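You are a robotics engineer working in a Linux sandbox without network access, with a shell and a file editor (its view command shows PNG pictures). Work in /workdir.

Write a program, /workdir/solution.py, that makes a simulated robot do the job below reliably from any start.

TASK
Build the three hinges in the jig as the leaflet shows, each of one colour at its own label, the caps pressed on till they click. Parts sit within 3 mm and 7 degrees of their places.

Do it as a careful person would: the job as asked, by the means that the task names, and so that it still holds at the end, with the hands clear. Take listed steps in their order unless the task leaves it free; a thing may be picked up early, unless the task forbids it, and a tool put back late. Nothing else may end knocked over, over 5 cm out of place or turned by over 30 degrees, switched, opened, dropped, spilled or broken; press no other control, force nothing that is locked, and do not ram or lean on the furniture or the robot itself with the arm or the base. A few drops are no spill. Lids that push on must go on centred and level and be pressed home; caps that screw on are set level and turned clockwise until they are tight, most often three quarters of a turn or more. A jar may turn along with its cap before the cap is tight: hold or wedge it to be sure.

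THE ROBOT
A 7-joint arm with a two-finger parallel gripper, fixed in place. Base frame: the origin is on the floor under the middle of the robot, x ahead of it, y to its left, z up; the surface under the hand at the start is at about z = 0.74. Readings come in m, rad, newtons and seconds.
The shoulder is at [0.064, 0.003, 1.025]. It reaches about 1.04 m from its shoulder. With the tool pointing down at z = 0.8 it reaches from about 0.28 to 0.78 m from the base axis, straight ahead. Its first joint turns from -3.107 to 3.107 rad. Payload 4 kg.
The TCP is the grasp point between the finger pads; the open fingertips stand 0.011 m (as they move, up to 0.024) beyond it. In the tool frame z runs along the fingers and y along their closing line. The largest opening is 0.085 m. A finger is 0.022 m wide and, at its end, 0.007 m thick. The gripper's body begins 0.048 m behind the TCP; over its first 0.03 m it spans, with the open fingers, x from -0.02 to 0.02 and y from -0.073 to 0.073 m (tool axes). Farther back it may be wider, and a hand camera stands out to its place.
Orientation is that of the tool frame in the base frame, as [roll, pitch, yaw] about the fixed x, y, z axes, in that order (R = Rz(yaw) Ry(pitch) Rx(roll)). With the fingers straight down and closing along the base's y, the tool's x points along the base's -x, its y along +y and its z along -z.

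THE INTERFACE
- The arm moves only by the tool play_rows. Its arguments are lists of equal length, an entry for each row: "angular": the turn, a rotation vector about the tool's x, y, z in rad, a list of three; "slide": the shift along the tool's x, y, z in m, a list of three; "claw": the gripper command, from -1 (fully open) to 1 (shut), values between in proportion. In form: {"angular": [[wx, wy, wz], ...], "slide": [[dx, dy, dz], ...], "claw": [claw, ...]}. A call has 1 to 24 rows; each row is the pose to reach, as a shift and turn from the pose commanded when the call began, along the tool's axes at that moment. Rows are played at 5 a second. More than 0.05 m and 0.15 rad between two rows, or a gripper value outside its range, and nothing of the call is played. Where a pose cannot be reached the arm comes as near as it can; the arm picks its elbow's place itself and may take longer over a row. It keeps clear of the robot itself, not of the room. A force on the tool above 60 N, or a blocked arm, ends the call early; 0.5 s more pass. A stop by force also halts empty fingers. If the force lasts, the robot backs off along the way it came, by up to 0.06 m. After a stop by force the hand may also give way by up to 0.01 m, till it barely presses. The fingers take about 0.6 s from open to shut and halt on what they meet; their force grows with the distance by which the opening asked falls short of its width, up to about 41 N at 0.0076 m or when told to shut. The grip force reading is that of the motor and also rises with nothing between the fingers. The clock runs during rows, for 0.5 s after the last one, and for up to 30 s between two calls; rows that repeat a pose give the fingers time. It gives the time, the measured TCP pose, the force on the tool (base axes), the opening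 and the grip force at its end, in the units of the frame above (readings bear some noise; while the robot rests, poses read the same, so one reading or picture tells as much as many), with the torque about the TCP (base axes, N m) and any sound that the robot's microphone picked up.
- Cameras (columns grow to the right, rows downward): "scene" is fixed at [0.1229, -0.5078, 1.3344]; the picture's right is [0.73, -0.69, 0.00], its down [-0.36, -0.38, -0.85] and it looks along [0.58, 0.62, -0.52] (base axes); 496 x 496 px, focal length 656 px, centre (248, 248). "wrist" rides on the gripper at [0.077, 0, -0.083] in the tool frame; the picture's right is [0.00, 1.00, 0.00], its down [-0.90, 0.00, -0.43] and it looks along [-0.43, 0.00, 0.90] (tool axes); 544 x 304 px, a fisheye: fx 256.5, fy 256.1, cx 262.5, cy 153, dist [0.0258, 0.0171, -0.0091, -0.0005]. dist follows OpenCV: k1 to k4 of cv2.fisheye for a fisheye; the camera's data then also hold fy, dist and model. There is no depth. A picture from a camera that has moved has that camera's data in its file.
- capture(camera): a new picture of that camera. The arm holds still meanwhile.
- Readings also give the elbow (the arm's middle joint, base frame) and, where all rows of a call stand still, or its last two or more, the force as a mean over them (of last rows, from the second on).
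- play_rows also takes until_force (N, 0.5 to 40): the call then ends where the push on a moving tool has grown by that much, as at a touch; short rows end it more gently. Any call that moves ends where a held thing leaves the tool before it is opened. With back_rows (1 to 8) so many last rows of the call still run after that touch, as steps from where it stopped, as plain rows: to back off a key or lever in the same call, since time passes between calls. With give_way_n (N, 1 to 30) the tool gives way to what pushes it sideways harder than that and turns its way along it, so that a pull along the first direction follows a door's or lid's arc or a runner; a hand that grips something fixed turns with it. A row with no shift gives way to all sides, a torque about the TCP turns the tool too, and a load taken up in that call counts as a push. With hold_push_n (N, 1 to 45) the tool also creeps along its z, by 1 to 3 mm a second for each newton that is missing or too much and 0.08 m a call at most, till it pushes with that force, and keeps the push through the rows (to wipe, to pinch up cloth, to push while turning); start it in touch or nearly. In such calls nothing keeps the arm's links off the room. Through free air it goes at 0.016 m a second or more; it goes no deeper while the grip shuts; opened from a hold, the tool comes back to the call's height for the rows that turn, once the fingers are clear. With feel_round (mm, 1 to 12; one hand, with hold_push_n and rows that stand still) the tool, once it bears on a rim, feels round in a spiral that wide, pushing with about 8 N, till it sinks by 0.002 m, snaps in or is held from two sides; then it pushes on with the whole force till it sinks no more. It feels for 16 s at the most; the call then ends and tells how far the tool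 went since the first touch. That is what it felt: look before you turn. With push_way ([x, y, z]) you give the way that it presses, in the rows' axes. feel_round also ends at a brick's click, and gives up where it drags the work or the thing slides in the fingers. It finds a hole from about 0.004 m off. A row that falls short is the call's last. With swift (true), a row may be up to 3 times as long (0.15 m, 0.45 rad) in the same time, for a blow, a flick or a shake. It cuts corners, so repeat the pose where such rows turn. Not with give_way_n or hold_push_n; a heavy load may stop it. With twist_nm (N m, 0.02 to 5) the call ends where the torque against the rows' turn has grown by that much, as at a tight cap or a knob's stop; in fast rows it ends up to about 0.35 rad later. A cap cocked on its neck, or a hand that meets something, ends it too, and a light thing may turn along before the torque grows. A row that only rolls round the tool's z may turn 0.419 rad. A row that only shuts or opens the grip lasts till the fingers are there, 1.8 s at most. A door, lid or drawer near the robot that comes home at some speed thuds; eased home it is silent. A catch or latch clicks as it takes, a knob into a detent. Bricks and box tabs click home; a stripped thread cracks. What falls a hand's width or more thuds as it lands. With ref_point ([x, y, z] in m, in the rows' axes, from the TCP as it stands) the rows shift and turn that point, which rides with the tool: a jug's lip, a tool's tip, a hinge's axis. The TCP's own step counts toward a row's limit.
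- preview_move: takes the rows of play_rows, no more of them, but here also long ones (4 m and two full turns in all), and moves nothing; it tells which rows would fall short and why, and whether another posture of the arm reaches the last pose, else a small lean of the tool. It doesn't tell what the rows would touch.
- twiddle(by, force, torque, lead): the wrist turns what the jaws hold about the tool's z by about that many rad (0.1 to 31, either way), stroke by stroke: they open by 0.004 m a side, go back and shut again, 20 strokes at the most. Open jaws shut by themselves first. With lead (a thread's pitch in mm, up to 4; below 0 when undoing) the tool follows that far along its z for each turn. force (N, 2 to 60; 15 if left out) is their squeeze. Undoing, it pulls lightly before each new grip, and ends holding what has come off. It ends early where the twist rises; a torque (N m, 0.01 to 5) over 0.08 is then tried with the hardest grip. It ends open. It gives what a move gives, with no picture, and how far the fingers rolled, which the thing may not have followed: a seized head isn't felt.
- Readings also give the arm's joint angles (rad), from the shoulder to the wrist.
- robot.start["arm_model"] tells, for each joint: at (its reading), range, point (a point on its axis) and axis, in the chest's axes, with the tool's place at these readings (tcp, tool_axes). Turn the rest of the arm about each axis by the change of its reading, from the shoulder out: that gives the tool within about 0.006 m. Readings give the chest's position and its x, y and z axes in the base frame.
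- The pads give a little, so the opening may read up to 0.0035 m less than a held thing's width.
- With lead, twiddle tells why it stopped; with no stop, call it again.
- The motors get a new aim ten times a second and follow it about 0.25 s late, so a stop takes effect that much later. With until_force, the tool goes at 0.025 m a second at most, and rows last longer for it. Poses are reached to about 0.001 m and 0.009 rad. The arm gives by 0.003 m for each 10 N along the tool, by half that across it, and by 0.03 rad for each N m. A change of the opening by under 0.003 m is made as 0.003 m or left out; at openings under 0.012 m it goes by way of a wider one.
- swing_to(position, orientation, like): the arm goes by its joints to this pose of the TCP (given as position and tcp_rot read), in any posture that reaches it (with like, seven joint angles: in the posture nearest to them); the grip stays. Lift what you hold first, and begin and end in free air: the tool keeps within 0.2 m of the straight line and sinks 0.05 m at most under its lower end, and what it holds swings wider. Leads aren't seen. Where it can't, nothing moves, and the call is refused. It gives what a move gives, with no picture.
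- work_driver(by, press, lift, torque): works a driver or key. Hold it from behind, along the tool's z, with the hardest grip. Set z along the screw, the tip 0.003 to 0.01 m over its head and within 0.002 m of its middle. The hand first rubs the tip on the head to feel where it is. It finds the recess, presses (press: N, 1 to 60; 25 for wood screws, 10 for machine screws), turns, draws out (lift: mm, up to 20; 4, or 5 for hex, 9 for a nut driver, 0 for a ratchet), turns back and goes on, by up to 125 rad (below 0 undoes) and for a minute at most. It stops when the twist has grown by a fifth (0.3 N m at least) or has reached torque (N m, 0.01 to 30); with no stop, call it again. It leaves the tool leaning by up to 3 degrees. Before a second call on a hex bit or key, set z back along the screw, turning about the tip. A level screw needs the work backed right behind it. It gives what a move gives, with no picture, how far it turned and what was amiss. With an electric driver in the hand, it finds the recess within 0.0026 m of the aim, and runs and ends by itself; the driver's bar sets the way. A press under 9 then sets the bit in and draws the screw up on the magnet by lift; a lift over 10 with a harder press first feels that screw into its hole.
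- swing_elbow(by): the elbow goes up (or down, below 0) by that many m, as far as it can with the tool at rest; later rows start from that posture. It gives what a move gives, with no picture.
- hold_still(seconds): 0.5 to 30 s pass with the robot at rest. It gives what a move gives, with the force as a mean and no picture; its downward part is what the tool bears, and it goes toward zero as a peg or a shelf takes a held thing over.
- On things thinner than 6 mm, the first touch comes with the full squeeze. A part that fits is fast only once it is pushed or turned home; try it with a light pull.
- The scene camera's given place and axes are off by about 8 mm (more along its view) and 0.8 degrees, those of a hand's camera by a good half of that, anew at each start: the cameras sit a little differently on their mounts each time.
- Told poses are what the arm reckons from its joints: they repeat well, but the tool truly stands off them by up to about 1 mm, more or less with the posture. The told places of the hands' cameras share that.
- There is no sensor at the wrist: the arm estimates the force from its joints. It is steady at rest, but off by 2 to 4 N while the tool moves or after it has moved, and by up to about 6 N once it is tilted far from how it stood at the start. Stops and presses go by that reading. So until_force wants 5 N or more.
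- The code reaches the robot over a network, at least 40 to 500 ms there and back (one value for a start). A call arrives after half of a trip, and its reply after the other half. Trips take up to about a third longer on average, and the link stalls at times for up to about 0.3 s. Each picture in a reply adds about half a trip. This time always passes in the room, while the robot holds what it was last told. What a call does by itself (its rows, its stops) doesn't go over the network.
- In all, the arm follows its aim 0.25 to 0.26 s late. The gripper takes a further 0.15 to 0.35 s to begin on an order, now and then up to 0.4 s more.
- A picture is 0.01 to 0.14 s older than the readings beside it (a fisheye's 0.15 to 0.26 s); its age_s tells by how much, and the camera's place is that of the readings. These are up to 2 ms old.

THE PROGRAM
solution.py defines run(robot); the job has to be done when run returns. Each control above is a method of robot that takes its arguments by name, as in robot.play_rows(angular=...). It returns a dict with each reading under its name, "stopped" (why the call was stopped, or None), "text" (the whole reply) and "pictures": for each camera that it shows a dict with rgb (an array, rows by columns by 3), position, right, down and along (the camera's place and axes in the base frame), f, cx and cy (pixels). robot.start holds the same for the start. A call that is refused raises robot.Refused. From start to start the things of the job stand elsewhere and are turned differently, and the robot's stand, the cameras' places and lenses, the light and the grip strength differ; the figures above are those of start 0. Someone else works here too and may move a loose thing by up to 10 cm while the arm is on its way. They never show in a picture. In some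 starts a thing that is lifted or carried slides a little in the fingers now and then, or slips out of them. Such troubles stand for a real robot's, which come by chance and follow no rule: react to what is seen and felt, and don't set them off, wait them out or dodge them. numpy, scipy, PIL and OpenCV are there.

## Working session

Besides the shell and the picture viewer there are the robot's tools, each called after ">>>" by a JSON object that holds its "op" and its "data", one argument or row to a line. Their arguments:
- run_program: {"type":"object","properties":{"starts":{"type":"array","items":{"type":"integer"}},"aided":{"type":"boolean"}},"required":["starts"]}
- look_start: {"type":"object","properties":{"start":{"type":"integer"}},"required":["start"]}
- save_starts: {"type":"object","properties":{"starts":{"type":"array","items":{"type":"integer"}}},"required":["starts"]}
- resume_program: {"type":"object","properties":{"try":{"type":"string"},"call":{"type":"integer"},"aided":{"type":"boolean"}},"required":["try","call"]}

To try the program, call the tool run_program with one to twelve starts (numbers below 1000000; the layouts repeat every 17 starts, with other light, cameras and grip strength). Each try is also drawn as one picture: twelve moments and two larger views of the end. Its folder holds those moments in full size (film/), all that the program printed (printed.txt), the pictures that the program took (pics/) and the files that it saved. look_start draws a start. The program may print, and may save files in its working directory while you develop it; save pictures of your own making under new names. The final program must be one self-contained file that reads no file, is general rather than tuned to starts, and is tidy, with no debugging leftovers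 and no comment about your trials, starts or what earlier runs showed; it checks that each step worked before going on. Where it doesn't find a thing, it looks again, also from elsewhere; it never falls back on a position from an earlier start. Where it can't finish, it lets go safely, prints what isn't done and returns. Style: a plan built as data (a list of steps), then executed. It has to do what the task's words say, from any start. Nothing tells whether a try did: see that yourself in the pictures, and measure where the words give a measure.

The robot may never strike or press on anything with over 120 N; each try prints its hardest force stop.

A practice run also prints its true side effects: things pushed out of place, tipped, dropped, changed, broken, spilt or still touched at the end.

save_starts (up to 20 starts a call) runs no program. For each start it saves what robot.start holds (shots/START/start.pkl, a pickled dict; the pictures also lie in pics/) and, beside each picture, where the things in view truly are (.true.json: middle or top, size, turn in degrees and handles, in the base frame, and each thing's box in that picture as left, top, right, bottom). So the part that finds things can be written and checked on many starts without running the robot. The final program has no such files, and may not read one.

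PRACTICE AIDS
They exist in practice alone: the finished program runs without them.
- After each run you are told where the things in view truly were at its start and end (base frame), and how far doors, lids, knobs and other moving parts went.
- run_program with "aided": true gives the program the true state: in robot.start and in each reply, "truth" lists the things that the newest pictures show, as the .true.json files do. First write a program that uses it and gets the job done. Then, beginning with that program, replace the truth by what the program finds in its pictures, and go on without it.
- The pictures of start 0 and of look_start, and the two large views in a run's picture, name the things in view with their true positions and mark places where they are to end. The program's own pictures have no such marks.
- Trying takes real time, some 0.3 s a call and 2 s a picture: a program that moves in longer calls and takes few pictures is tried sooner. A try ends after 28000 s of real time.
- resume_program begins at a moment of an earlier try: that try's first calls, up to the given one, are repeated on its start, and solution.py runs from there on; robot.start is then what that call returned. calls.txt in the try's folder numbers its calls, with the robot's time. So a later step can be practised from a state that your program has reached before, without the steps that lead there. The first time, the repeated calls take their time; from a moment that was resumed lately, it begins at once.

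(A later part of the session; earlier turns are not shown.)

```bash
cd /workdir && cat src/g_job.py
```

```text
# ---------------------------------------------------------------- the job

# The rounds of the camera over the board: the lines that it follows, its heading
# against the board's y axis, and how far around the board it searches.
Sweep = namedtuple('Sweep', 'lines heading margin')
SWEEPS = [Sweep((-130, 50), 0.0, 110), Sweep((-240, -70, 90), 0.6, 200), Sweep((-280, -130, 20, 120), -0.6, 250)]
TRUE_ENOUGH = 0.06      # how far a leaf may be turned from its place
TRIES = 10              # how often a part may meet a rim before it is gripped anew
CLOSE_LOOKS = 9         # how many hints are followed before the camera goes round again
STRAIGHT_DOWN = 0.44    # the pitch of the hand at which its camera looks straight down
# By how much a slipped pose in the fingers has to match the picture better than the old one.
SLIP_SHOWS = {'square leaf': -0.01, 'round leaf': -0.01, 'pin': 0.08, 'washer': 0.12, 'cap': 0.12}
DETOURS = [(0, 0), (30, 0), (60, 0), (60, 50), (100, 0), (100, 70), (140, 40), (140, 140), (180, 240)]


class Builder:
    """Carries out the steps of the plan. A step that does not work raises Trouble."""

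    def __init__(self, robot):
        self.robot, self.arm, self.bench = robot, Arm(robot), Bench()
        self.mount = None                       # how the camera sits, once that is measured
        self.first_views = []                   # the bench as it was at the start
        self.held = self.grip = None            # the part in the hand, and the tool's pose in its frame

    # ------------------------------------------------ moving and looking

    def carried(self, tool):
        return self.held and Thing(self.held.kind, tool @ inv(self.grip))

    def check_hold(self):
        if self.held and self.arm.reply['stopped']:
            self.arm.rest()
        if self.held and self.arm.opening < 4:
            lost, self.held = self.carried(self.arm.at), None
            self.bench.hints.append(lost.middle)
            raise Trouble(f'the {lost.kind} slipped out of the hand')

    def expect(self, arrived, complaint):
        """Raises Trouble if the part has left the hand or a move has not arrived."""
        self.check_hold()
        if not arrived:
            raise Trouble(complaint)

    def way_to(self, goal):
        """Stretches of a path in joint space, raised and drawn in as far as it takes to be clear."""
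        arm, space = self.arm, Space(self.bench, self.held)

        def stretch(a, b):
            return lambda t: arm.tool_at(a + t * (b - a))

        def blocked(path):
            count = math.ceil(norm(path(1)[:3, 3] - path(0)[:3, 3]) / 12) + 8
            return sum(not space.lets_pass(tool, arm.opening, self.carried(tool))
                       for tool in map(path, np.linspace(0, 1, count)))

        ways = []
        for lift, pull in DETOURS:
            raised = [shift(*-pull * unit(end[:3, 3] * (1, 1, 0)) + lift * UP) @ end for end in (arm.aim, goal)]
            stops = [arm.joints(arm.aim, PI)] + [arm.joints(tool, 0.15) for tool in raised + [goal]]
            if all(stop is not None for stop in stops):
                paths = [stretch(a, b) for a, b in zip(stops, stops[1:]) if norm(a - b) > 1e-4]
                ways.append((sum(map(blocked, paths)), paths))
                if not ways[-1][0]:
                    break
        return min(ways, key=lambda way: way[0], default=(0, None))

    def travel(self, goal):
        self.arm.unwind(self.home)
        tight, paths = self.way_to(goal)
        self.expect(paths is not None, 'there is no way for the hand')
        for path in paths:
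            self.expect(self.arm.follow(path, 30, **({'until_force': 2 * TOUCH} if tight else {})),
                        'the arm was stopped on its way')
        self.arm.lift_elbow()

    def look(self):
        self.expect(self.arm.rest(), 'the arm does not come to rest')
        picture = self.robot.capture(camera='wrist')['pictures']['wrist']
        if self.mount is None:
            return View(picture, np.eye(4), self.arm.opening, 6)
        return View(picture, self.mount, self.arm.opening)

    def look_at(self, target, distance, attitudes):
        """Takes pictures of the target, each with the hand near a heading and a pitch, and no two of them alike."""
        views, space = [], Space(self.bench)
        for heading, pitch in attitudes:
            sight, options = (pointing(self.outward + heading, pitch) @ CAMERA)[:3, 2], []
            for swerve, tilt, back in lattice(np.radians(range(-180, 180, 15)), np.radians(range(-25, 60, 10)), (0, 50)):
                hand = pointing(self.outward + heading + swerve, tilt)
                along, eye = (hand @ CAMERA)[:3, 2:].T
                tool = shift(*target - (distance + back) * along - eye) @ hand
                sameness = sum(max(0.4 - angle_between(along, view.camera[:3, 2]), 0) for view in views)
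                cost = 4 * angle_between(along, sight) + abs(swerve) + back / 50 + 10 * sameness + self.arm.strain(tool)
                options.append((cost, tool))
            for cost, tool in sorted(options, key=lambda option: option[0]):
                if cost < math.inf and space.lets_pass(shift(z=-10) @ tool, self.arm.opening):
                    self.travel(tool)
                    views.append(self.look())
                    break
        return views

    @property
    def outward(self):
        return bearing(self.bench.board.pose[:3, 1])

    @property
    def home(self):
        shoulder = self.arm.shoulder
        return shift(*shoulder) @ turn('z', bearing(self.bench.board.pose[:3, 3] - shoulder)) @ shift(420) @ pointing(0, 0)

    def sweep(self, sweep):
        self.arm.grip(WIDEST)
        length = self.bench.board.shape.bounds.high[0] + sweep.margin - 175
        xs, views = spread(-length, length, 160), []
        for y in sweep.lines:
            for x in xs:
                views += self.look_at(moved(self.bench.board.pose, (x, y, 0)), 280, [(sweep.heading, STRAIGHT_DOWN)])
            xs = xs[::-1]
        return views

    # ------------------------------------------------ finding things

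    def survey(self):
        """Finds the board, the jig and the parts, and measures how the camera sits on the hand."""
        bench = self.bench
        scene = self.robot.capture(camera='scene') if bench.board else self.robot.start
        bench.find_board(Chart([View(scene['pictures']['scene'])], shift(400), 700, 1100, 4))
        self.arm.swing(self.home)
        views = self.sweep(SWEEPS[0])
        bench.find_board(bench.chart(views, 140, 2))

        rough = bench.spot_jig(views)
        target = (moved(rough, JIG_HEIGHT * UP) + moved(bench.board.pose, (0, -70, 10))) / 2
        close = self.look_at(target, 215, [(1, 0.1), (2.1, -0.1), (-1, 0.1), (-2.1, -0.1), (0, 0.7)])
        self.mount = bench.find_jig(rough, best_views(target, views, 2) + close)

        self.first_views, close = ([View(view.picture, self.mount, WIDEST) for view in group] for group in (views, close))
        bench.find_board(bench.chart(self.first_views, 140, 2))
        bench.read_labels(self.first_views + close)
        bench.find_surroundings(self.first_views)
        bench.find_parts(self.first_views + close, SWEEPS[0].margin)

    def follow_hints(self):
        """Looks closely at the hinted places, from above and from three sides, till all parts are known."""
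        bench = self.bench
        for _ in range(CLOSE_LOOKS):
            if bench.complete or not bench.hints:
                break
            place = bench.ground(bench.hints[0]) + 12 * UP
            self.arm.grip(WIDEST)
            views = self.look_at(place, 175, [(0, STRAIGHT_DOWN), (-1.2, -0.15), (0.6, -0.15), (2.5, -0.1)])
            bench.hints = [hint for hint in bench.hints if norm((hint - place)[:2]) > 15]
            if len(views) > 1:
                bench.recognise(place, views)
        bench.hints = []

    def search(self, sweep):
        """Goes round for hints. The first round repeats that of the survey, and looks for what has changed."""
        bench, views = self.bench, []
        if sweep is SWEEPS[0]:
            self.arm.grip(WIDEST)
            for earlier in self.first_views:
                self.travel(earlier.tool)
                views.append(self.look())
            bench.recheck(views)
        else:
            views = self.sweep(sweep)
        bench.mute(views)
        bench.hint_at(bench.resting(bench.chart(views, sweep.margin, 1.3)), views)
        if sweep is SWEEPS[0]:
            bench.hints[1:1] = bench.changes(views, self.first_views)[:3]

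    def find(self, kind, hinge):
        """The loose part for a hinge. Any missing part is searched for, and this one further and further round."""
        for sweep in [None] + SWEEPS:
            if sweep:
                self.search(sweep)
            self.follow_hints()
            if self.bench.loose(kind, hinge) and (sweep or self.bench.complete):
                return self.bench.loose(kind, hinge)
        raise Trouble(f'no {kind} is to be found')

    def confirm(self, part, view, strictness):
        if not self.bench.ranked([part], [view], strictness):
            self.bench.doubt(part)
            raise Trouble(f'the {part.kind} is not where it should be')

    def locate(self, part, view):
        if part.kind != 'cap' or is_upright(part):
            align(part, [view], self.bench.scenery, (4, 4, 0, 0, 0, 0.09 * (part.kind in LEAVES)))
            fit([part], [view], self.bench.scenery, RESTING, (3, 3, 2, 2, 1.5))
        self.confirm(part, view, 1.0)

    def measure_grip(self, view):
        """Sees how the part sits between the fingers: nearly as it was taken, unless it has clearly slipped."""
        view = View(view.picture, self.mount, self.arm.opening, 0.3)
        kept, slipped = self.carried(view.tool), self.carried(view.tool)
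        pads = view.tool @ shift(z=fingertip(self.arm.opening) - 5)
        pivot = 0.27 * (kept.shape.radius > 20)      # the tilt of a short part does not show
        swivel = 0.27 * (kept.kind in LEAVES)
        align(slipped, [view], [], (0, 0, 9, 0, pivot, swivel), pads)
        fit([slipped], [view], [], (1, 0.5, 3, 0.01, 0.006 + pivot / 3, 0.02 + swivel / 2), (4, 3, 2, 2, 1.5), pads)
        fit([kept], [view], [], (0.6, 0.4, 0.2, 0.005, 0.006, 0.02), (3, 2, 2, 1.5), pads)
        gain = evidence(slipped, [view], []).share - evidence(kept, [view], []).share
        self.grip = inv((slipped if gain > SLIP_SHOWS[kept.kind] else kept).pose) @ view.tool

    def aim_at(self, place, view):
        """The place, shifted to where the picture shows the mouth or the tip of its host."""
        if place.host is None:
            return place.pose
        host, others = copy.copy(place.host), self.bench.besides(place.host)
        mouth, lean = place.pose @ shift(z=place.depth), 0.02 if host.placed else 1e-4
        doubt_of_height = 0.01 + 3 * norm(view.tool[:2, 2])     # it cancels out while the hand points down
        fit([host], [view], others, (1.2, 1.2, doubt_of_height, lean, lean, 0.02), (4, 3, 2, 1.5), mouth)
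        x, y, _ = moved(host.pose @ inv(place.host.pose), mouth[:3, 3]) - mouth[:3, 3]
        return shift(x, y) @ place.pose

    def is_seated(self, part):
        """Looks whether a part that has been let go is down on its seat and faces the right way."""
        view, scenery = self.look(), self.bench.scenery
        upright, base = part.pose, shift(*part.pose[:3, 3])
        align(part, [view], scenery, (0, 0, 6, 0, 0, 0.18 * (part.kind in LEAVES)), base)
        fit([part], [view], scenery, (0.4, 0.4, 1, 0.02, 0.02, 0.05), (3, 2, 2, 1.5), base)
        error = untwist(inv(upright) @ part.pose)
        self.confirm(part, view, 0.45)
        if error[2] < (2.5 if part.kind in LEAVES else 5.5) and abs(error[5]) < TRUE_ENOUGH:
            part.pose = shift(z=-error[2]) @ part.pose
            return True
        return False

    # ------------------------------------------------ handling parts

    def tip_height(self, tool, opening):
        corners = moved(tool, np.vstack([pad.corners() for pad in fingers(opening)[:2]]))
        return (corners[:, 2] - self.bench.floor(corners)).min()

    def feel_floor(self, goal, tip):
        """Touches the floor with the fingertips, and returns to the goal, whose height is set true by that."""
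        arm = self.arm
        arm.slide(shift(z=-self.tip_height(arm.at, arm.opening) - 7) @ arm.aim, 1.2, until_force=TOUCH)
        goal = shift(z=np.clip(self.tip_height(arm.at, arm.opening), -4, 3)) @ goal
        arm.steer(goal, tip, (2, 0))
        return goal

    def take_hold(self, part, grasp):
        arm = self.arm
        self.travel(shift(z=HOVER) @ part.pose @ grasp.grip)
        arm.grip(grasp.width + GAPE)
        view = self.look()
        self.locate(part, view)

        goal, tip = part.pose @ grasp.grip @ inv(view.tool) @ arm.at, fingertip(grasp.width) * UP
        arm.steer(goal, tip, (HOVER - 10, 12, 4, 0))
        if norm(arm.at[:3, 3] - goal[:3, 3]) < 3:
            if self.tip_height(goal, grasp.width) < 2:
                goal = self.feel_floor(goal, tip)
            arm.grip(0)
        if abs(arm.opening - grasp.width) > 4:
            self.bench.miss(part)
            raise Trouble(f'the fingers did not get hold of the {part.kind}')
        off_goal = (inv(goal) @ arm.at)[:3, 3]
        self.held, self.grip = part, grasp.grip @ shift(*off_goal * (1, 0, 1))      # the pads centre it along y

    def pick(self, part, move):
        part.pose = move.start
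        self.take_hold(part, move.grasp)
        self.bench.remove(part)
        self.expect(self.arm.rise(HOVER), f'the {part.kind} does not come free')

    def aim_over(self, place, side):
        """Brings the held part near its place, a little to one side, and returns the tool's pose that will seat it."""
        tool = place.pose @ self.grip
        aside = unit(tool[:3, 0] * (1, 1, 0)) * -14 + unit(tool[:3, 1] * (1, 1, 0)) * side
        self.travel(shift(*aside + (place.depth + 18) * UP) @ tool)
        view = self.look()
        self.measure_grip(view)
        return self.aim_at(place, view) @ self.grip @ inv(view.tool) @ self.arm.at

    def lower_into(self, place):
        """Slides the held part down. If it meets a rim, the camera looks again and the aim goes on along a spiral."""
        arm = self.arm
        for k in range(TRIES):
            goal, foot = self.aim_over(place, 10 + 2 * k if k % 2 == 0 else -10), inv(self.grip)[:3, 3]
            aside = turn('z', bearing(goal[:3, 0]))[:3, :2] @ (0.75 * math.cos(2.4 * k), 0.5 * math.sin(2.4 * k))
            if arm.steer(shift(*aside * math.sqrt(max(k - 1, 0))) @ goal, foot, place.depth + np.array([14, 9, 5, 2])):
                arm.slide(shift(z=-place.depth - 3) @ arm.aim, 1.5, until_force=TOUCH)
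            self.check_hold()
            left = (moved(arm.at, foot) - moved(goal, foot))[2]
            if not place.host or left < max(0.55 * place.depth, 3):
                return
            self.expect(arm.rise(place.depth + 12 - left), f'the {self.held.kind} is stuck')
        raise Trouble(f'the {self.held.kind} does not go in')

    def let_go(self):
        self.held = None
        self.arm.grip(max(self.arm.opening, 8) + GAPE)
        self.arm.rise(np.clip(TABLE_HEIGHT + 250 - self.arm.at[2, 3], 0, HOVER))

    def press_home(self, cap):
        """Presses a loose cap down with the tips of the shut fingers, and tells whether it has clicked."""
        arm, tip, clicks = self.arm, fingertip(0) * UP, self.arm.clicks
        crown = moved(cap.pose, CAP_BALL * UP) - KNUCKLE * arm.aim[:3, 2]
        goal = shift(*crown - moved(arm.aim, tip)) @ arm.aim
        arm.grip(0)
        if arm.steer(goal, tip, (12, 6, 3)):
            arm.slide(shift(z=-8) @ arm.aim, 1.5, until_force=TOUCH)
        if arm.clicks == clicks and abs(arm.at[2, 3] - goal[2, 3]) < 4:
            arm.press_till_click()
        self.expect(arm.rise(HOVER / 2), 'the hand does not come free')
        return arm.clicks > clicks

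    def carry(self, part, seat=None):
        """Moves a part one stage on its way, and tells whether that has brought it home."""
        move, clicks = plan_move(self.arm, self.bench, part, seat), self.arm.clicks
        if not move.grasp:
            self.bench.miss(part)
            raise Trouble(f'the hand finds no way to take the {part.kind}')
        self.pick(part, move)
        self.lower_into(move.place)
        on_hinge, left = bool(seat) and move.place.host is seat.host, self.carried(self.arm.at)
        self.let_go()
        self.bench.add(part, shift(z=-SEATS[part.kind].drop * on_hinge) @ move.place.pose, move.place.host)
        if not is_upright(part):
            self.bench.doubt(part)
        if on_hinge and part.kind == 'cap':
            return self.arm.clicks > clicks or self.press_home(left)
        return on_hinge and self.is_seated(part)

    def stand_up_fallen(self):
        """Fallen parts are easier to get at while the jig is empty. What fails now is tried again in its turn."""
        tried = []
        for _ in range(2 * len(HINGES)):
            self.follow_hints()
            part = next((part for part in self.bench.parts if not is_upright(part) and part.kind not in tried), None)
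            if part is None:
                return
            try:
                self.carry(part)
            except Trouble as trouble:
                print(f'left for later: {trouble}')
                tried.append(part.kind)
                self.recover()

    def mount_part(self, kind, hinge):
        """Puts a part on its hinge, by way of set-downs where it needs another grip."""
        for _ in range(5):
            part = self.find(kind, hinge)
            part.hinge = hinge
            if self.carry(part, self.bench.seat(kind, hinge)):
                part.placed = True
                return
        raise Trouble(f'the {kind} could not be brought home')

    def set_down(self):
        """Lowers what the hand holds on a free spot, as it hangs."""
        arm, lowest = self.arm, self.carried(self.arm.aim).points()[:, 2].min()
        spot, = Space(self.bench).free_spots(arm.aim[:3, 3], 1)
        over = shift(z=arm.aim[2, 3] - lowest + 30) @ pose(arm.aim[:3, :3])
        self.travel(min((where @ over for where in yaws(spot, 24)), key=arm.strain))
        arm.slide(shift(z=-33) @ arm.aim, 3, until_force=TOUCH)

    def recover(self):
        """Empties the hand and gets it clear of the bench."""
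        with contextlib.suppress(Trouble, self.robot.Refused):
            if self.held:
                self.set_down()
        if self.held:
            self.bench.hints.append(self.carried(self.arm.at).middle)
        self.let_go()

    def withdraw(self):
        self.travel(self.home)


Step = namedtuple('Step', 'name action arguments')
PLAN = [
    Step('survey the bench', Builder.survey, ()),
    Step('stand fallen parts up', Builder.stand_up_fallen, ()),
    *[Step(f'put the {kind} on hinge {hinge + 1}', Builder.mount_part, (kind, hinge))
      for kind in SEATS for hinge in HINGES],
    Step('take the hand away', Builder.withdraw, ()),
]
ATTEMPTS = 10


def run(robot):
    builder = Builder(robot)
    for index, step in enumerate(PLAN):
        for _ in range(ATTEMPTS):
            try:
                step.action(builder, *step.arguments)
                break
            except (Trouble, robot.Refused) as trouble:
                print(f'{step.name}: {trouble}')
                builder.recover()
        else:
            print('Not done:', '; '.join(step.name for step in PLAN[index:]))
            return
    print('The three hinges are built.')
```

```bash
cd /workdir && cat src/c_arm.py && cat dev/debug.py && cat dev/drops.py
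```

```text
# ---------------------------------------------------------------- the arm

WIDEST = 85.0
TOUCH = 9.0     # newtons at which a guarded move ends
HOVER = 55.0    # how high above a grasp the hand stops to look
CAMERA = shift(77, 0, -83.3) @ turn('z', PI / 2) @ turn('x', -0.4446)
HAND_BODY = [
    Box((-20, 20), (-73, 73), (-78, -48)),      # knuckles of the fingers
    Box((-38, 38), (-42, 42), (-140, -78)),     # motor
    Box((38, 96), (-18, 18), (-120, -78)),      # camera
    Box((-60, -38), (-25, 25), (-140, -90)),    # socket
    Box((38, 82), (-46, 46), (-175, -135)),     # vision module
    Box((-46, 46), (-46, 46), (-355, -140)),    # wrist
]
LOWEST_JOINTS = np.array([-2.9, -0.6, -1, 0.36, -2.2, 0, -2.8])
HIGHEST_JOINTS = np.array([2.9, 2.0, 1, 2.4, 2.2, 1.95, 2.8])
LEAST_BEND = 0.2    # a wrist that is any straighter in the plane of the arm may flip over


def joint_room(angles):
    bend = angles[5] * math.cos(angles[4])
    return np.r_[np.minimum(angles - LOWEST_JOINTS, HIGHEST_JOINTS - angles), bend - LEAST_BEND]


def fingertip(opening):
    """How far the fingertips stand beyond the TCP."""
    return math.sqrt(57.5 ** 2 - (opening / 2 - 5.7) ** 2) - 33


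def fingers(opening):
    """The two pads and then the links behind them, in the tool's frame."""
    tip, inner = fingertip(opening), opening / 2
    sections = ((11, 7.5, tip - 37.5, tip), (13.5, 17, tip - 40, tip - 21), (19.5, 31, -48, tip - 37))
    return [Box((-half, half), (side * inner, side * min(inner + thickness, 73)), (back, front))
            for half, thickness, back, front in sections for side in (-1, 1)]


def pointing(heading, pitch):
    """Fingers down, the camera towards the heading, then pitched that way too."""
    return turn('z', heading) @ turn('y', -pitch) @ turn('x', PI)


class Arm:
    """Moves the tool, and knows what it reaches with the elbow up."""

    def __init__(self, robot):
        self.robot, self.claw, self.clicks = robot, -1.0, 0
        model = robot.start['arm_model']
        chest = pose(np.array(robot.start['chest axes']).T, 1e3 * np.array(robot.start['chest position']))
        joints = moved(chest, 1e3 * np.array(model['point'] + [model['tcp']]))
        self.shoulder = np.r_[joints[0, :2], joints[1, 2]]
        self.links = [norm(joints[i + 2] - joints[i]) for i in (1, 3, 5)]
        self.note(robot.start, np.eye(4))

    def note(self, reply, aim):
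        """Keeps the readings, and the commanded pose as far as they bear it out."""
        self.reply = reply
        self.clicks += 'snap' in reply.get('text', '')
        self.at = pose(Rotation.from_euler('xyz', reply['tcp_rot']).as_matrix(), 1e3 * np.array(reply['position']))
        self.opening = 1e3 * reply['gripper_width']
        self.force = np.array(reply.get('mean force', reply['force']), float)
        error = untwist(inv(aim) @ self.at)
        self.aim = pose((aim if norm(error[3:]) < 0.016 else self.at)[:3, :3],
                        (aim if norm(error[:3]) < 1.8 else self.at)[:3, 3])

    def joints(self, tool, slack=0.0):
        """The joint angles for a pose of the tool, or None if it is out of reach."""
        upper, fore, hand = self.links
        wrist = tool[:3, 3] - hand * tool[:3, 2] - self.shoulder
        cosine = (wrist @ wrist - upper ** 2 - fore ** 2) / (2 * upper * fore)
        elbow = math.acos(min(max(cosine, -1), 1))
        lean = angle_between(wrist, UP) - math.atan2(fore * math.sin(elbow), upper + fore * math.cos(elbow))
        rest = (turn('z', bearing(wrist)) @ turn('y', lean + elbow)).T @ tool
        angles = np.array([bearing(wrist), lean, 0, elbow, -bearing(rest[:3, 2]),
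                           angle_between(rest[:3, 2], UP), math.atan2(rest[2, 1], rest[2, 0])])
        return angles if joint_room(angles).min() > -slack else None

    def tool_at(self, q):
        upper, fore, hand = [shift(z=length) for length in self.links]
        return (shift(*self.shoulder) @ turn('z', q[0]) @ turn('y', q[1]) @ upper @ turn('z', -q[2])
                @ turn('y', q[3]) @ fore @ turn('z', -q[4]) @ turn('y', q[5]) @ hand @ turn('z', PI - q[6]))

    def strain(self, tool):
        """A cost that grows as the joints near their limits."""
        angles = self.joints(tool)
        if angles is None:
            return math.inf
        return (np.maximum(1 - joint_room(angles) / 0.35, 0) ** 2).sum() + 0.15 * angles[4] ** 2 + 0.02 * angles[6] ** 2

    def play(self, poses, **options):
        """Plays the poses as rows, and tells whether the tool went all the way."""
        for first in range(0, len(poses), 24):
            batch = poses[first:first + 24]
            steps = np.array([untwist(inv(self.aim) @ row) for row in batch])
            reply = self.robot.play_rows(slide=(steps[:, :3] / 1e3).tolist(), angular=steps[:, 3:].tolist(),
                                         claw=[self.claw] * len(batch), **options)
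            self.note(reply, batch[-1])
            if self.reply['stopped'] or 'out of reach' in self.reply['text']:
                return False
        return True

    def follow(self, path, stride, **options):
        """Plays rows along a path, which is a function from 0..1 to poses."""
        marks = np.linspace(0, 1, 41)
        poses = [path(t) for t in marks]
        steps = np.array([untwist(inv(a) @ b) for a, b in zip(poses, poses[1:])])
        sizes = np.maximum(norm(steps[:, :3], axis=1) / stride, norm(steps[:, 3:], axis=1) / 0.115)
        rows = np.r_[0, np.cumsum(sizes + 1e-9)]
        stops = np.interp(np.linspace(0, rows[-1], math.ceil(rows[-1]) + 1)[1:], rows, marks)
        return self.play([path(t) for t in stops] + [poses[-1]], **options)

    def slide(self, goal, stride=20.0, **options):
        """Goes to the goal in a straight line."""
        start = self.aim
        way = untwist(inv(start) @ goal)
        return self.follow(lambda t: start @ twist(t * way), stride, **options)

    def steer(self, goal, tip, heights):
        """Comes down over the goal by stages, and keeps the tip, a point of the tool, in line by the readings."""
        if not self.slide(shift(z=heights[0]) @ goal @ inv(self.at) @ self.aim, 10):
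            return False
        for height in heights[1:]:
            error = moved(goal, tip) + height * UP - moved(self.at, tip)
            if not self.slide(shift(*error) @ self.aim, 3, until_force=TOUCH):
                return False
        return True

    def rise(self, height):
        return self.slide(shift(z=height) @ self.aim, 10)

    def rest(self):
        return self.play([self.aim] * 2)

    def press_till_click(self):
        """Pushes down harder and harder, holding the hand in line as the arm bends, and eases off again."""
        start, unloaded, clicks, sent = self.at, self.force[2], self.clicks, np.eye(4)
        while self.clicks == clicks and self.force[2] - unloaded < 45 and norm(sent[:3, 3]) < 70:
            error = untwist(inv(self.at) @ shift(z=self.at[2, 3] - start[2, 3]) @ start)
            step = twist(0.6 * error - np.r_[2.5 * self.at[2, :3], 0, 0, 0])
            if not self.play([self.aim @ step] * 2):
                return
            sent = sent @ step
        self.slide(self.aim @ inv(sent), 5)

    def swing(self, goal):
        """Goes to the goal by the joints, which also brings the elbow up."""
        reply = self.robot.swing_to(position=(goal[:3, 3] / 1e3).tolist(), like=self.joints(goal, 1).tolist(),
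                                    orientation=Rotation.from_matrix(goal[:3, :3]).as_euler('xyz').tolist())
        self.note(reply, goal)

    def unwind(self, home):
        """Brings a wrist that has flipped over back, in the free air at home."""
        if self.reply['joint angles'][5] < 0 or abs(self.reply['joint angles'][4]) > 2:
            self.rise(HOVER)
            self.slide(pose(self.aim[:3, :3], home[:3, 3]))
            self.swing(home)

    def lift_elbow(self):
        """The arm lets its elbow wander, which costs it reach."""
        if abs(self.reply['joint angles'][2]) > 0.5:
            self.note(self.robot.swing_elbow(by=0.4), self.aim)

    def grip(self, opening):
        self.claw = float(np.clip(1 - 2 * opening / WIDEST, -1, 1))
        self.play([self.aim] * 5)


import pickle as _pk, traceback as _tb, time as _time
np.set_printoptions(suppress=True, precision=2, linewidth=200)
_LOG = []; _F = None; _R = None
def _say(*a):
    print('[%d]' % _R.n, *a, file=_F, flush=True)
class _Spy:
    def __init__(s, robot): s.robot, s.start, s.Refused, s.n, s.truth = robot, robot.start, robot.Refused, 0, None
    def __getattr__(s, name):
        f = getattr(s.robot, name)
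        def call(**k):
            r = f(**k); s.n += 1
            if r.get('pictures'): s.truth = r.get('truth')
            extra = [l for l in r['text'].split('\n') if any(w in l for w in ('heard', 'reach', 'short', 'stopped', 'left', 'felt', 'slip'))]
            if (extra or r.get('stopped')) and name != 'swing_elbow': _say('   ', 'touch' if 'changed by as much' in r['text'] else [e[:90] for e in extra] or r.get('stopped'), (1e3 * np.array(r.get('position', 0))).round(1))
            _LOG.append(dict(n=s.n, call=name, args=k, reply={a: b for a, b in r.items() if a != 'pictures'}))
            return r
        return call
def _wrap(cls, name, after=None, before=None):
    f = getattr(cls, name)
    def g(self, *a, **k):
        pre = before(self, *a) if before else None
        try: r = f(self, *a, **k)
        except Trouble as e:
            _say('TROUBLE in', name, e); raise
        if after: after(self, r, pre, *a)
        return r
    setattr(cls, name, g)
def _d(a, b): return untwist(inv(a) @ b) * [1, 1, 1, 1e3, 1e3, 1e3]
def _true(part):
    if not _R.truth: return ''
    m = moved(part.pose, part.own_shape.middle)
    ts = [t for t in _R.truth if part.kind.split()[0] in t['name'] and 'centre' in t]
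    if not ts: return ''
    t = min(ts, key=lambda t: norm(np.array(t['centre']) * 1e3 - m))
    return 'off %s tilt %s/%.0f' % ((m - np.array(t['centre']) * 1e3).round(1), t.get('tilt'), math.degrees(angle_between(part.pose[:3, 2], UP)))
def _desc(T): return 'r%.0f p%.0f h%.0f' % (norm(T[:2, 3]), math.degrees(math.atan2(T[2, 0], -T[2, 2])), math.degrees(bearing(T[:3, 0])))
def _keep(tag, b, view, **k):
    _LOG.append(dict(n=_R.n, tag=tag, picture=view.picture, mount=b.mount, opening=b.arm.opening, at=b.arm.at,
                     things=[(t.kind, t.pose, t.holder) for t in b.bench.scenery], **k))
def _a_look(b, v, pre): b._view = v; _keep('look', b, v)
_wrap(Builder, 'look', _a_look)
def _plain(t): return dict(kind=t.kind, pose=t.pose, holder=t.holder, paint=t.paint, hinge=t.hinge, placed=t.placed)
def _state(b):
    n = b.bench
    return dict(n=_R.n, mount=b.mount, aim=b.arm.aim, claw=b.arm.claw, board=(n.board.pose, n.board.shape.bounds.low, n.board.shape.bounds.high), jig=n.jig.pose, leaflet=n.leaflet.pose,
                parts=[_plain(t) for t in n.parts], holders=[_plain(t) for t in n.holders], labels=n.swatches, grey=n.grey, clutter=n.clutter.astype(np.float32), model=_R.start.get('arm_model'))
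def _a_survey(b, r, pre):
    _say('mount', _d(np.eye(4), b.mount), 'parts', len(b.bench.parts), 'holders', len(b.bench.holders))
_wrap(Builder, 'survey', _a_survey)
_wrap(Bench, 'find_parts', lambda b, r, pre, *a: _say('found', len(b.parts), 'hints', np.round(b.hints).tolist()))
def _a_search(b, r, pre, sweep):
    _say('search', SWEEPS.index(sweep), 'known', len(b.bench.parts), 'hints', np.round(b.bench.hints).astype(int).tolist())
    _LOG.append(dict(n=_R.n, tag='search', since=pre, sweep=SWEEPS.index(sweep), state=_state(b)))
_wrap(Builder, 'search', _a_search, lambda b, s: _R.n)
def _b_rec(n, place, views):
    _LOG.append(dict(n=_R.n, tag='recognise', place=place, views=len(views), state=_state(_B))); return list(n.parts + n.holders), _time.time()
def _a_rec(n, r, pre, place, views):
    _say('recognise', place.round(), '%.0fs' % (_time.time() - pre[1]), ['%s%s e%.2f %s' % (p.kind, '+h' * p.holder, n.judge(p, views).share, _true(p)) for p in n.parts + n.holders if not any(p is q for q in pre[0])])
_wrap(Bench, 'recognise', _a_rec, _b_rec)
def _a_init(b, r, pre, robot):
    global _B
    _B = b
_wrap(Builder, '__init__', _a_init)
def _b_mount(b, kind, hinge):
    _say('=====', kind, hinge); _LOG.append(dict(n=_R.n, tag='state', step=(kind, hinge), state=_state(b)))
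_wrap(Builder, 'mount_part', None, _b_mount)
_wrap(Builder, 'stand_up_fallen', None, lambda b: _b_mount(b, 'fallen', -1))
_wrap(Builder, 'pick', lambda b, r, pre, part, m: _say('picked w %.1f' % b.arm.opening, 'grip change', _d(m.grasp.grip, b.grip)),
      lambda b, part, m: _say('plan c%.1f g%.1f w%.0f' % (m.cost, m.grasp.cost, m.grasp.width), _desc(m.start @ m.grasp.grip), '->', _desc(m.place.pose @ m.grasp.grip), m.place.host and m.place.host.kind))
def _a_locate(b, r, pre, part, v):
    _say('locate', (part.pose[:3, 3] - pre[:3, 3]), 'e%.2f' % b.bench.judge(part, [v]).share, _true(part)); _keep('locate', b, v, part=(part.kind, part.pose, part.holder), prior=pre)
_wrap(Builder, 'locate', _a_locate, lambda b, part, v: part.pose)
def _a_grip(b, r, pre, v):
    foot = inv(b.grip)[:3, 3] - inv(pre)[:3, 3]
    _say('in hand foot', foot, 'turn', untwist(inv(b.grip) @ pre)[3:] * 1e3, 'e%.2f' % evidence(b.carried(v.tool), [v], []).share, _true(b.carried(v.tool))); _keep('grip', b, v, part=(b.held.kind, v.tool @ inv(b.grip), False), prior=v.tool @ inv(pre))
_wrap(Builder, 'measure_grip', _a_grip, lambda b, v: b.grip)
def _a_aim(b, r, pre, place, v):
    b._goal = r @ b.grip @ inv(v.tool) @ b.arm.at; _say('host shift', r[:3, 3] - place.pose[:3, 3], 'goal', b._goal[:3, 3]); _keep('host', b, v, goal=r, prior=place.pose, host=place.host and (place.host.kind, place.host.pose))
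_wrap(Builder, 'aim_at', _a_aim)
def _a_lower(b, goal, pre, place):
    goal = b._goal
    foot = inv(b.grip)[:3, 3]
    _say('lowered: foot off', moved(b.arm.at, foot) - moved(goal, foot), 'force', b.arm.force, 'w %.1f' % b.arm.opening)
_wrap(Builder, 'lower_into', _a_lower)
_wrap(Arm, 'press_till_click', lambda a, r, pre: _say('press', a.clicks, 'tip', moved(pre[0], fingertip(0) * UP), 'w %.1f' % a.opening, 'moved', a.at[:3, 3] - pre[0][:3, 3], 'peak', max([o['reply']['force'][2] for o in _LOG if 'reply' in o and o['n'] > pre[1]] or [0]), 'force', a.force), lambda a: (a.at, _R.n))
def _a_check(b, r, pre, part):
    _say('seat', r, _d(pre, part.pose), 'e%.2f' % evidence(part, [b._view], b.bench.scenery).share, _true(part)); _keep('seat', b, b._view, part=(part.kind, part.pose, False), prior=pre)
_wrap(Builder, 'is_seated', _a_check, lambda b, part: part.pose)
_wrap(Builder, 'feel_floor', lambda b, r, pre, g, tip: _say('floor felt %.1f' % (r[2, 3] - g[2, 3]), 'at off', (b.arm.at - r)[:3, 3]))
_wrap(Builder, 'press_home', lambda b, r, pre, cap: _say('pressed home', r, 'cap', cap.pose[:3, 3]))
_wrap(Builder, 'carry', None, lambda b, *a: _LOG.append(dict(n=_R.n, tag='carry', part=b.bench.parts.index(a[0]), state=_state(b))))
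_wrap(Builder, 'way_to', lambda b, r, pre, g: r[0] and _say('TIGHT way', r[0], _desc(b.arm.aim), _desc(g)))
PLAN = [s._replace(action=getattr(Builder, s.action.__name__)) if s.action.__name__ != 'g' else s for s in PLAN]
_run = run
def run(robot):
    global _F, _R
    _F = open('trace.txt', 'w'); _R = _Spy(robot); t0 = _time.time()
    try: _run(_R)
    except Exception: _say(_tb.format_exc()); print('CRASH', _tb.format_exc()[-300:])
    finally:
        _say('real time', _time.time() - t0); _pk.dump(_LOG, open('log.pkl', 'wb'))

_rng = None
_aim_over = Builder.aim_over
_drops = []
def _dropping(self, place, side):
    global _rng
    _rng = _rng or np.random.default_rng(int(abs(_R.start['position'][0] * 1e5 + _R.start['pictures']['scene']['rgb'].sum())))
    if side == 10 and place.host and place.host.kind in ('jig', 'square leaf', 'pin', 'round leaf') and _drops.count(self.held.kind) < _MAX.get(self.held.kind, 2) and _rng.random() < 0.6:
        _drops.append(self.held.kind)
        goal = shift(z=place.depth + 18) @ place.pose @ self.grip
        t = _rng.choice([0, _rng.uniform(0, 0.75)])
        where = self.arm.aim.copy(); where[:3, 3] += t * (goal - where)[:3, 3]; where[2, 3] = max(where[2, 3], self.arm.aim[2, 3]) + _rng.uniform(-10 * (t == 0), 15)
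        where = where @ twist(np.r_[0, 0, 0, _rng.normal(0, 0.05, 2), 0])
        self.travel(where)
        self.arm.grip(self.arm.opening + 12); self.arm.grip(0)
        _say('FORCED DROP', self.held.kind, self.arm.at[:3, 3].round())
        self.check_hold()
    return _aim_over(self, place, side)
Builder.aim_over = _dropping
_MAX = {'square leaf': 0}
```

```bash
cd /workdir && cat src/e_bench.py
```

```text
# ---------------------------------------------------------------- the bench

HINGES = range(len(POCKETS))
COLOURED = LEAVES + ('cap',)
# The share of its edges that has to show. Shiny round parts mirror the floor and show few.
LEAST_SHARE = {'square leaf': 0.33, 'round leaf': 0.33, 'pin': 0.29, 'washer': 0.4, 'cap': 0.2, 'cap holder': 0.5}
LEAFLET_LEAN = turn('x', -0.47)
CLUTTER_HEIGHT = 35.0

# A place is where a part is let go: how deep it goes in, and into or onto which host.
Place = namedtuple('Place', 'pose depth host', defaults=(0.0, None))
# Where each kind of part sits over the floor of its pocket, how far it slides to
# get there, on which kind of part, and from how high above that it is let go.
Seat = namedtuple('Seat', 'pose depth host drop')
SEATS = {
    'square leaf': Seat(shift(), 12.0, None, 0.0),
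    'pin': Seat(shift(z=14), 22.0, 'square leaf', 0.0),
    'washer': Seat(shift(z=36), 31.0, 'pin', 3.5),
    'round leaf': Seat(shift(z=41) @ turn('z', PI), 26.0, 'pin', 0.0),
    'cap': Seat(shift(z=70.3), 6.7, 'round leaf', 0.0),
}


def is_blue(colours, grey):
    red, _, blue = np.moveaxis(colours / grey, -1, 0)
    return blue > 1.35 * red


def is_green(colours, grey):
    red, green, blue = np.moveaxis(colours / grey, -1, 0)
    return green > 1.17 * np.maximum(red, blue)


def is_upright(thing):
    return thing.pose[2, 2] > math.cos(0.05)


def end_over_end(thing):
    middle = shift(z=thing.own_shape.middle[2])
    return thing.pose @ middle @ turn('x', PI) @ inv(middle)


def overlap(a, b):
    apart = norm(a.middle - b.middle)
    return apart < a.shape.radius + b.shape.radius and (
        apart < 11 or (a.distance(b.points()) < -0.3).mean() + (b.distance(a.points()) < -0.3).mean() > 0.04)


class Bench:
    """What is known of the things on the table."""

    def __init__(self):
        self.board = self.jig = self.backdrop = self.leaflet = None
        self.parts, self.holders, self.swatches, self.clutter = [], [], [], np.zeros((0, 3))
        self.grey = None    # the colour of the table, which tells the cast of the pictures
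        self.hints = []     # places that are worth a close look
        self.misses = []    # parts that the hand could not take where they seemed to be

    @property
    def slabs(self):
        return [slab for slab in (self.board, self.jig) if slab]

    @property
    def labels(self):
        return [Thing('label', self.jig.pose @ pocket) for pocket in POCKETS]

    @property
    def scenery(self):
        return self.slabs[1:] + self.holders + self.parts

    @property
    def floors(self):
        """The heights of the table, the board and the jig."""
        return self.board.pose[2, 3] + np.array([-BOARD_THICKNESS, 0, JIG_HEIGHT])

    def floor(self, points):
        """The height of the floor under each of the points."""
        over = [(abs(moved(inv(slab.pose), points)[:, :2]) < slab.shape.bounds.high[:2]).all(1) for slab in self.slabs]
        return self.floors[np.sum(over, 0)]

    def ground(self, point):
        return point * (1, 1, 0) + self.floor(point[None]) * UP

    def placed(self, kind, hinge):
        return next((part for part in self.parts if part.placed and (part.kind, part.hinge) == (kind, hinge)), None)

    def seat(self, kind, hinge):
        """The place of a part on its hinge, if that is ready for it."""
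        seat = SEATS[kind]
        host = self.placed(seat.host, hinge) if seat.host else self.jig
        if host is None or self.placed(kind, hinge):
            return None
        where = shift(z=seat.drop) @ self.jig.pose @ POCKETS[hinge] @ seat.pose
        if seat.host:
            where[:2, 3] = moved(host.pose, host.shape.bounds.high[2] * UP)[:2]
        return Place(where, seat.depth - seat.drop, host)

    def remove(self, part):
        """The part is taken away; its holder stays."""
        self.parts.remove(part)
        if part.holder:
            self.holders.append(part.bare_holder())
        part.holder = False

    def add(self, part, where, host):
        part.pose, part.holder = where, host in self.holders
        self.parts.append(part)
        if part.holder:
            self.holders.remove(host)

    def loose(self, kind, hinge):
        """The next part for a hinge. One that has left its holder goes first, as it may be in the way."""
        parts = [part for part in self.parts if part.kind == kind and not part.placed and part.hinge in (None, hinge)]
        return min(parts, key=lambda part: (part.hinge is None, part.holder), default=None)

    def doubt(self, part):
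        """The part counts as unknown till it has had a close look."""
        self.parts.remove(part)
        self.hints.append(part.middle)

    def miss(self, part):
        self.doubt(part)
        self.misses.append(part)

    def chart(self, views, margin, spacing):
        return Chart(views, self.board.pose, *self.board.shape.bounds.high[:2] + margin, spacing)

    def find_board(self, chart):
        """The board's frame has x along it and y away from the robot."""
        height = self.jig.pose[2, 3] if self.jig else TABLE_HEIGHT + BOARD_THICKNESS
        colours, seen = chart.blend(height)
        blueness = (colours[..., 2] + 1) / (colours[..., 0] + 1)
        self.grey = np.median(colours[seen & (blueness <= np.median(blueness[seen]))], 0) + 1
        where, length, width = chart.rectangle(seen & is_blue(colours, self.grey), height)
        if width < 100:
            raise Trouble('the board is not in sight')
        if where[:2, 1] @ where[:2, 3] < 0:
            where = where @ turn('z', PI)
        slab = Box((-length / 2, length / 2), (-width / 2, width / 2), (-BOARD_THICKNESS, 0))
        self.board = Thing('board', where, shape=Shape([slab], spacing=20))
        # Till the leaflet is seen, the hand keeps away from the back of the board.
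        self.leaflet = Thing('leaflet', where @ shift(0, width / 2 + 15, -BOARD_THICKNESS) @ LEAFLET_LEAN)

    def spot_jig(self, views):
        """The rough pose of the jig, which may be the wrong way round."""
        chart = self.chart(views, 20, 2)
        colours, seen = chart.blend(self.floors[2])
        where, length, _ = chart.rectangle(seen & is_green(colours, self.grey), self.floors[2])
        if not 270 < length < 330:
            raise Trouble('the jig is not in sight')
        return where @ shift(z=-JIG_HEIGHT)

    def find_jig(self, rough, views):
        """Fits the jig to each view alone, and then together with the camera's mount, which it returns."""
        trials = []
        for where in yaws(rough, 2):
            singles = [Thing('jig', where) for _ in views]
            for jig, view in zip(singles, views):
                align(jig, [view], [], (18, 18, 0, 0, 0, 0))
                fit([jig], [view], [], LEVEL, (6, 5, 4, 3, 2, 1.5))
            rows = np.vstack([np.c_[np.eye(3), -view.camera[:3, :3]] for view in views])
            place, offset = np.linalg.lstsq(rows, np.ravel([jig.pose[:3, 3] for jig in singles]), None)[0].reshape(2, 3)
            jig = Thing('jig', pose(singles[0].pose[:3, :3], place))
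            tried = [View(view.picture, shift(*offset), WIDEST, 6) for view in views]
            mount = shift(*offset) @ fit([jig], tried, [], LEVEL, (7, 6, 5, 4, 3, 2, 2, 1.5, 1.5), calibrate=True)
            trials.append(([evidence(jig, [view], []).share for view in tried], jig, mount))
        shares, jig, mount = max(trials, key=lambda trial: sum(trial[0]))
        if min(shares) < 0.45:
            raise Trouble('the jig does not show clearly')
        self.jig = jig
        return mount

    def read_labels(self, views):
        swatch = lattice(np.arange(-18, 0, 2), np.arange(-29, -18, 2), [POCKET_DEPTH])
        patches = [moved(label.pose, swatch) for label in self.labels]
        self.swatches = [paint(points, best_views(points[0], views, 4)) for points in patches]
        self.backdrop = Backdrop(self.jig, views)

    def find_surroundings(self, views):
        """Finds the leaflet, and marks whatever else stands on the table as clutter."""
        chart = self.chart(views, 150, 3)
        colours, seen = chart.blend(self.floors[0])
        local = moved(inv(self.board.pose), chart.places)
        beside, behind = (local[..., :2] - self.board.shape.bounds.high[:2]).transpose(2, 0, 1)
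        outside = (abs(local[..., :2]) - self.board.shape.bounds.high[:2]).max(2)
        off_board = seen & (outside > 8)
        tint = np.log((colours + 1) / (np.median(colours[off_board & (outside < 50)], 0) + 1))
        bright = off_board & (tint[..., 0] > 0.27)
        odd = ndimage.binary_opening(bright | off_board & (np.ptp(tint, axis=2) > 0.3), iterations=2)
        self.clutter = chart.places[::3, ::3][odd[::3, ::3]] + self.floors[0] * UP

        sheet = chart.largest(bright & (behind > 0) & (behind < 110) & (outside == behind))
        if len(sheet):
            x, y, _ = moved(inv(self.board.pose), sheet).T
            left, right = sheet[(y + 0.12 * x).argmin()], sheet[(y - 0.12 * x).argmin()]
            foot = shift(*(left + right) / 2 + self.floors[0] * UP) @ turn('z', bearing(right - left))
            leaflet = Thing('leaflet', foot @ LEAFLET_LEAN)
            fit([leaflet], views, [], (6, 6, 0.01, 0.03, 1e-4, 0.05), (6, 4, 3, 2, 1.5), foot)
            if norm(right - left) > 300 and angle_between(foot[:3, 0], self.board.pose[:3, 0]) < 0.15:
                self.leaflet = leaflet

    def mute(self, views):
        """Readies views for a search."""
        for view in views:
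            view.mute(self.backdrop)

    def besides(self, thing):
        return [other for other in self.scenery if other is not thing]

    def blots(self, thing, views):
        others = [other for other in self.holders + self.parts if norm(other.middle - thing.middle) > 11]
        return [Blot(view, thing.middle, others, self.slabs) for view in views]

    def refine(self, thing, views):
        """Fits a thing that rests on its floor. The yaw of a lying cap shows best in its silhouette."""
        if thing.kind == 'cap' and not is_upright(thing):
            fit_silhouette(thing, self.blots(thing, views))
        else:
            fit([thing], views, self.scenery, RESTING)

    def settle(self, part, views):
        """Fits a part that may lean. If it all but stands, or lies level, or touches the floor, it does so."""
        fit([part], views, self.scenery, FREE, (8, 6, 5, 4, 3, 3, 2, 2, 1.5, 1.5))
        axis, middle = part.pose[:3, 2], shift(*part.middle)
        for way in [UP] + [unit(axis * (1, 1, 0))] * (part.kind == 'pin'):
            if angle_between(axis, way) < 0.1:
                part.pose = middle @ twist(np.r_[0, 0, 0, np.cross(axis, way)]) @ inv(middle) @ part.pose
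        gap = (part.points()[:, 2] - self.floor(part.points())).min()
        if abs(gap) < 3:
            part.pose = shift(z=-gap) @ part.pose

    def judge(self, thing, views):
        """The evidence for a thing, less what an empty holder or a long straight edge would explain."""
        found = evidence(thing, views, self.scenery)
        if thing.holder:
            bare = evidence(thing.bare_holder(), views, self.besides(thing))
            if bare.share > 0.6 and bare.weight > found.weight:
                return Evidence(0.0, 0.0)
        if thing.kind == 'cap':
            match = blot_match(thing, self.blots(thing, views))
            return Evidence(found.share + match - 0.7, found.weight + 200 * (match - 0.92))
        if thing.kind == 'pin' and abs(thing.pose[2, 2]) < 0.5:
            beyond = [Thing('pin', thing.pose @ shift(z=z)) for z in (-50, 50)]
            echo = max(0, *[evidence(other, views, self.scenery).share for other in beyond])
            return Evidence(found.share - echo, found.weight * (1 - echo / max(found.share, 0.1)))
        return found

    def lacks(self, kind, holder=False):
        """Whether one more thing of the kind, and its holder too, can be on the bench."""
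        kinds = [thing.kind for thing in self.parts + self.holders]
        kinds += [part.kind + ' holder' for part in self.parts if part.holder]
        return all(kinds.count(name) < len(HINGES) for name in [kind] + [kind + ' holder'] * holder)

    @property
    def complete(self):
        return not any(map(self.lacks, SEATS))

    def is_vacant(self, thing):
        """Whether there is room for one more such thing where it is."""
        x, y, _ = moved(inv(self.leaflet.pose), thing.middle)
        if not self.lacks(thing.kind, thing.holder and not thing.host):
            return False
        if abs(x) < self.leaflet.shape.bounds.high[0] and y > -8:
            return False
        if sum(miss.kind == thing.kind and norm(miss.middle - thing.middle) < 5 for miss in self.misses) > 2:
            return False
        cocked_in = {'pin': 'pin holder', 'washer': 'washer holder'}.get(thing.kind)
        others = [other for other in self.holders + self.parts if other.kind != cocked_in]
        return bool(thing.host) or (self.jig.distance(thing.points()).min() > -2.5
                                    and not any(overlap(thing, other) for other in others))

    def is_plausible(self, thing, views):
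        """Notes the thing's paint, and tells whether it has room and is not just a patch of the floor."""
        if not self.is_vacant(thing):
            return False
        thing.paint = paint(upper_side(thing), best_views(thing.middle, views, 4))
        mirrors_floor = thing.kind == 'pin' and thing.looks is not SLIM_PIN
        return mirrors_floor or not (is_blue(thing.paint, self.grey) or is_green(thing.paint, self.grey))

    def resting(self, chart):
        """Guesses at the things that are lacking, in each way of resting, at the likeliest places of the chart."""
        guesses = []
        for rest in RESTS:
            floors = self.floors[1:2] if rest.holder else self.floors
            for floor in floors if self.lacks(rest.kind, rest.holder) else ():
                shape = Thing(rest.kind, rest.pose, rest.holder).looks
                things = (Thing(rest.kind, where, rest.holder)
                          for where in chart.matches(shape, rest.pose, floor, rest.level, rest.turns))
                guesses += itertools.islice((thing for thing in things if self.is_vacant(thing)
                                             and (self.floor(thing.points()) == floor).mean() > 0.3), 14)
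        for thing in guesses:
            self.refine(thing, best_views(thing.middle, chart.views, 4))
        return guesses

    def fallen_caps(self, place, floors, views):
        """Guesses at a cap near the place: by its silhouette, and about the best of those by its edges."""
        def resting_at(middle, floor, where):
            return Thing('cap', shift(*(middle - moved(where, SHAPES['cap'].middle))[:2], floor) @ where)

        guesses = [(floor, resting_at(place, floor, where)) for floor in floors for where in CAP_RESTS]
        for (_, thing), reach in itertools.product(guesses, (16, 4)):
            fit_silhouette(thing, self.blots(thing, views), reach)
        floor, best = max(guesses, key=lambda guess: self.judge(guess[1], views).weight)
        turned = [resting_at(best.middle, floor, yaw @ where) for yaw in yaws(shift(), 14) for where in CAP_RESTS[1:4]]
        for thing in turned:
            fit([thing], views, self.scenery, (2, 2, 0.01, 1e-4, 1e-4, 0.2), (4, 3, 2, 1.5))
        return [thing for _, thing in guesses] + turned

    def leaning(self, kind, place, views):
        """Guesses at a part that lies in any way near the place."""
        xs = np.arange(-24, 25, 3)
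        floors = np.unique(self.floor(place + 1.8 * lattice(xs, xs, [0])))
        if kind == 'cap':
            return self.fallen_caps(place, floors, views)
        heights = np.add.outer(floors, [0] if kind in LEAVES else [0, 6, 12]).ravel()
        spots, known = place * (1, 1, 0) + lattice(xs, xs, heights), self.holders + self.parts + self.labels
        guesses = search_around(kind, spots, views, known, 40)
        for thing in guesses:
            self.settle(thing, views)
        return guesses

    def perched(self, kind, place, views):
        """Guesses at a part that has dropped into a holder or onto its seat near the place."""
        guesses = [Thing(kind, holder.pose, True, host=holder) for holder in self.holders if holder.kind == kind + ' holder']
        for seat in filter(None, (self.seat(kind, hinge) for hinge in HINGES)):
            poses = yaws(shift(z=-SEATS[kind].drop) @ seat.pose, 24 if kind == 'round leaf' else 1)
            guesses += [Thing(kind, where, host=seat.host) for where in poses]
        guesses = [thing for thing in guesses if norm((thing.middle - place)[:2]) < 30]
        for thing in guesses:
            fit([thing], views, self.scenery, (0.4, 0.4, 0.5, 0.01, 0.01, 0.15), (4, 3, 2, 1.5), thing.pose)
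        return self.ranked(guesses, views, 1.4)[:1]

    def match_labels(self, new):
        """Gives a new part and the other loose ones of its kind the hinges whose labels they match, if they all do."""
        loose = [part for part in self.parts if part.kind == new.kind and not part.placed] + [new]
        free = [hinge for hinge in HINGES if not self.placed(new.kind, hinge)]
        gaps = {hinges: [colour_gap(part.paint, self.swatches[hinge]) for part, hinge in zip(loose, hinges)]
                for hinges in itertools.permutations(free, len(loose))}
        best = min(gaps, key=lambda hinges: sum(gaps[hinges]))
        if max(gaps[best]) > 1.0:
            return False
        for part, hinge in zip(loose, best):
            part.hinge = hinge
        return True

    def ranked(self, things, views, strictness=1.0):
        """The things that the views bear out, the best attested first."""
        verdicts = [(self.judge(thing, best_views(thing.middle, views, 4)), thing) for thing in things]
        return [thing for found, thing in sorted(verdicts, key=lambda verdict: -verdict[0].weight)
                if found.share > strictness * LEAST_SHARE[thing.kind]]

    def accept(self, thing, views):
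        if self.is_plausible(thing, views) and (thing.kind not in COLOURED or self.match_labels(thing)):
            (self.parts if thing.kind in SEATS else self.holders).append(thing)
            self.holders = [holder for holder in self.holders if holder is not thing.host]

    def hint_at(self, guesses, views):
        """Hints at the first few places where guesses are left over. On the plain board, faint ones count too."""
        guesses = list(filter(self.is_vacant, guesses))
        on_board = [thing for thing in guesses if self.board.distance(thing.middle[None]) < 45]
        limit = len(self.hints) + 4
        for thing in self.ranked(guesses, views) + self.ranked(on_board, views, 0.6):
            if len(self.hints) < limit and all(norm((thing.middle - hint)[:2]) > 25 for hint in self.hints):
                self.hints.append(thing.middle)

    def is_ambiguous(self, part, views):
        """Whether a leaf might as well be one of the other kind. From above they look much alike."""
        if part.kind not in LEAVES:
            return False
        views, twin = best_views(part.middle, views, 4), Thing(LEAVES[part.kind == LEAVES[0]], part.pose)
        found, rival = (evidence(thing, views, self.besides(part)) for thing in (part, twin))
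        return found.share < rival.share or found.weight < rival.weight + 12

    def find_parts(self, views, margin):
        """Takes the parts that clearly stand upright as found, and hints at the others."""
        self.mute(views)
        guesses = self.resting(self.chart(views, margin, 1.3))
        for thing in self.ranked(guesses, views):
            self.accept(thing, views)
        for part in list(self.parts):
            if not is_upright(part) or not self.ranked([part], views, 1.2) or self.is_ambiguous(part, views):
                self.doubt(part)
        self.hint_at(guesses, views)

    def recheck(self, views):
        """Forgets the loose parts that no longer show in their places."""
        loose = [part for part in self.parts if not part.placed]
        self.parts = [part for part in self.parts if part.placed] + self.ranked(loose, views)

    def changes(self, views, earlier):
        """The places where something has come since the earlier views, the plainest first."""
        chart = self.chart([view.news(before, self.holders + self.parts) for view, before in zip(views, earlier)], 150, 2)
        scores = cv2.GaussianBlur(chart.blend(self.floors[1] + 10)[0], (0, 0), 5)
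        return [chart.places[peak] for peak in peaks(scores, 21, 0.004)]

    def recognise(self, place, views):
        """Takes the part that close views show at a place as found. If it lies to one side, that is a new hint."""
        self.mute(views)
        guesses, perched = self.resting(Chart(views, shift(*place), 45, 45)), []
        for kind in filter(self.lacks, SEATS):
            guesses += self.leaning(kind, place, views)
            perched += self.perched(kind, place, views)
        guesses = self.ranked(filter(self.is_vacant, guesses), views)[:12]
        guesses += [Thing(thing.kind, end_over_end(thing)) for thing in guesses if thing.kind in LEAVES]
        guesses = [thing for thing in guesses if thing.kind == 'cap' or self.judge(thing, views).weight > 15]
        for thing in perched + self.ranked(guesses, views, 1.3):
            if thing.host or norm((thing.middle - place)[:2]) < 18:
                self.accept(thing, views)
            elif thing.kind in SEATS and self.is_plausible(thing, views):
                self.hints.insert(0, thing.middle)
                return
```

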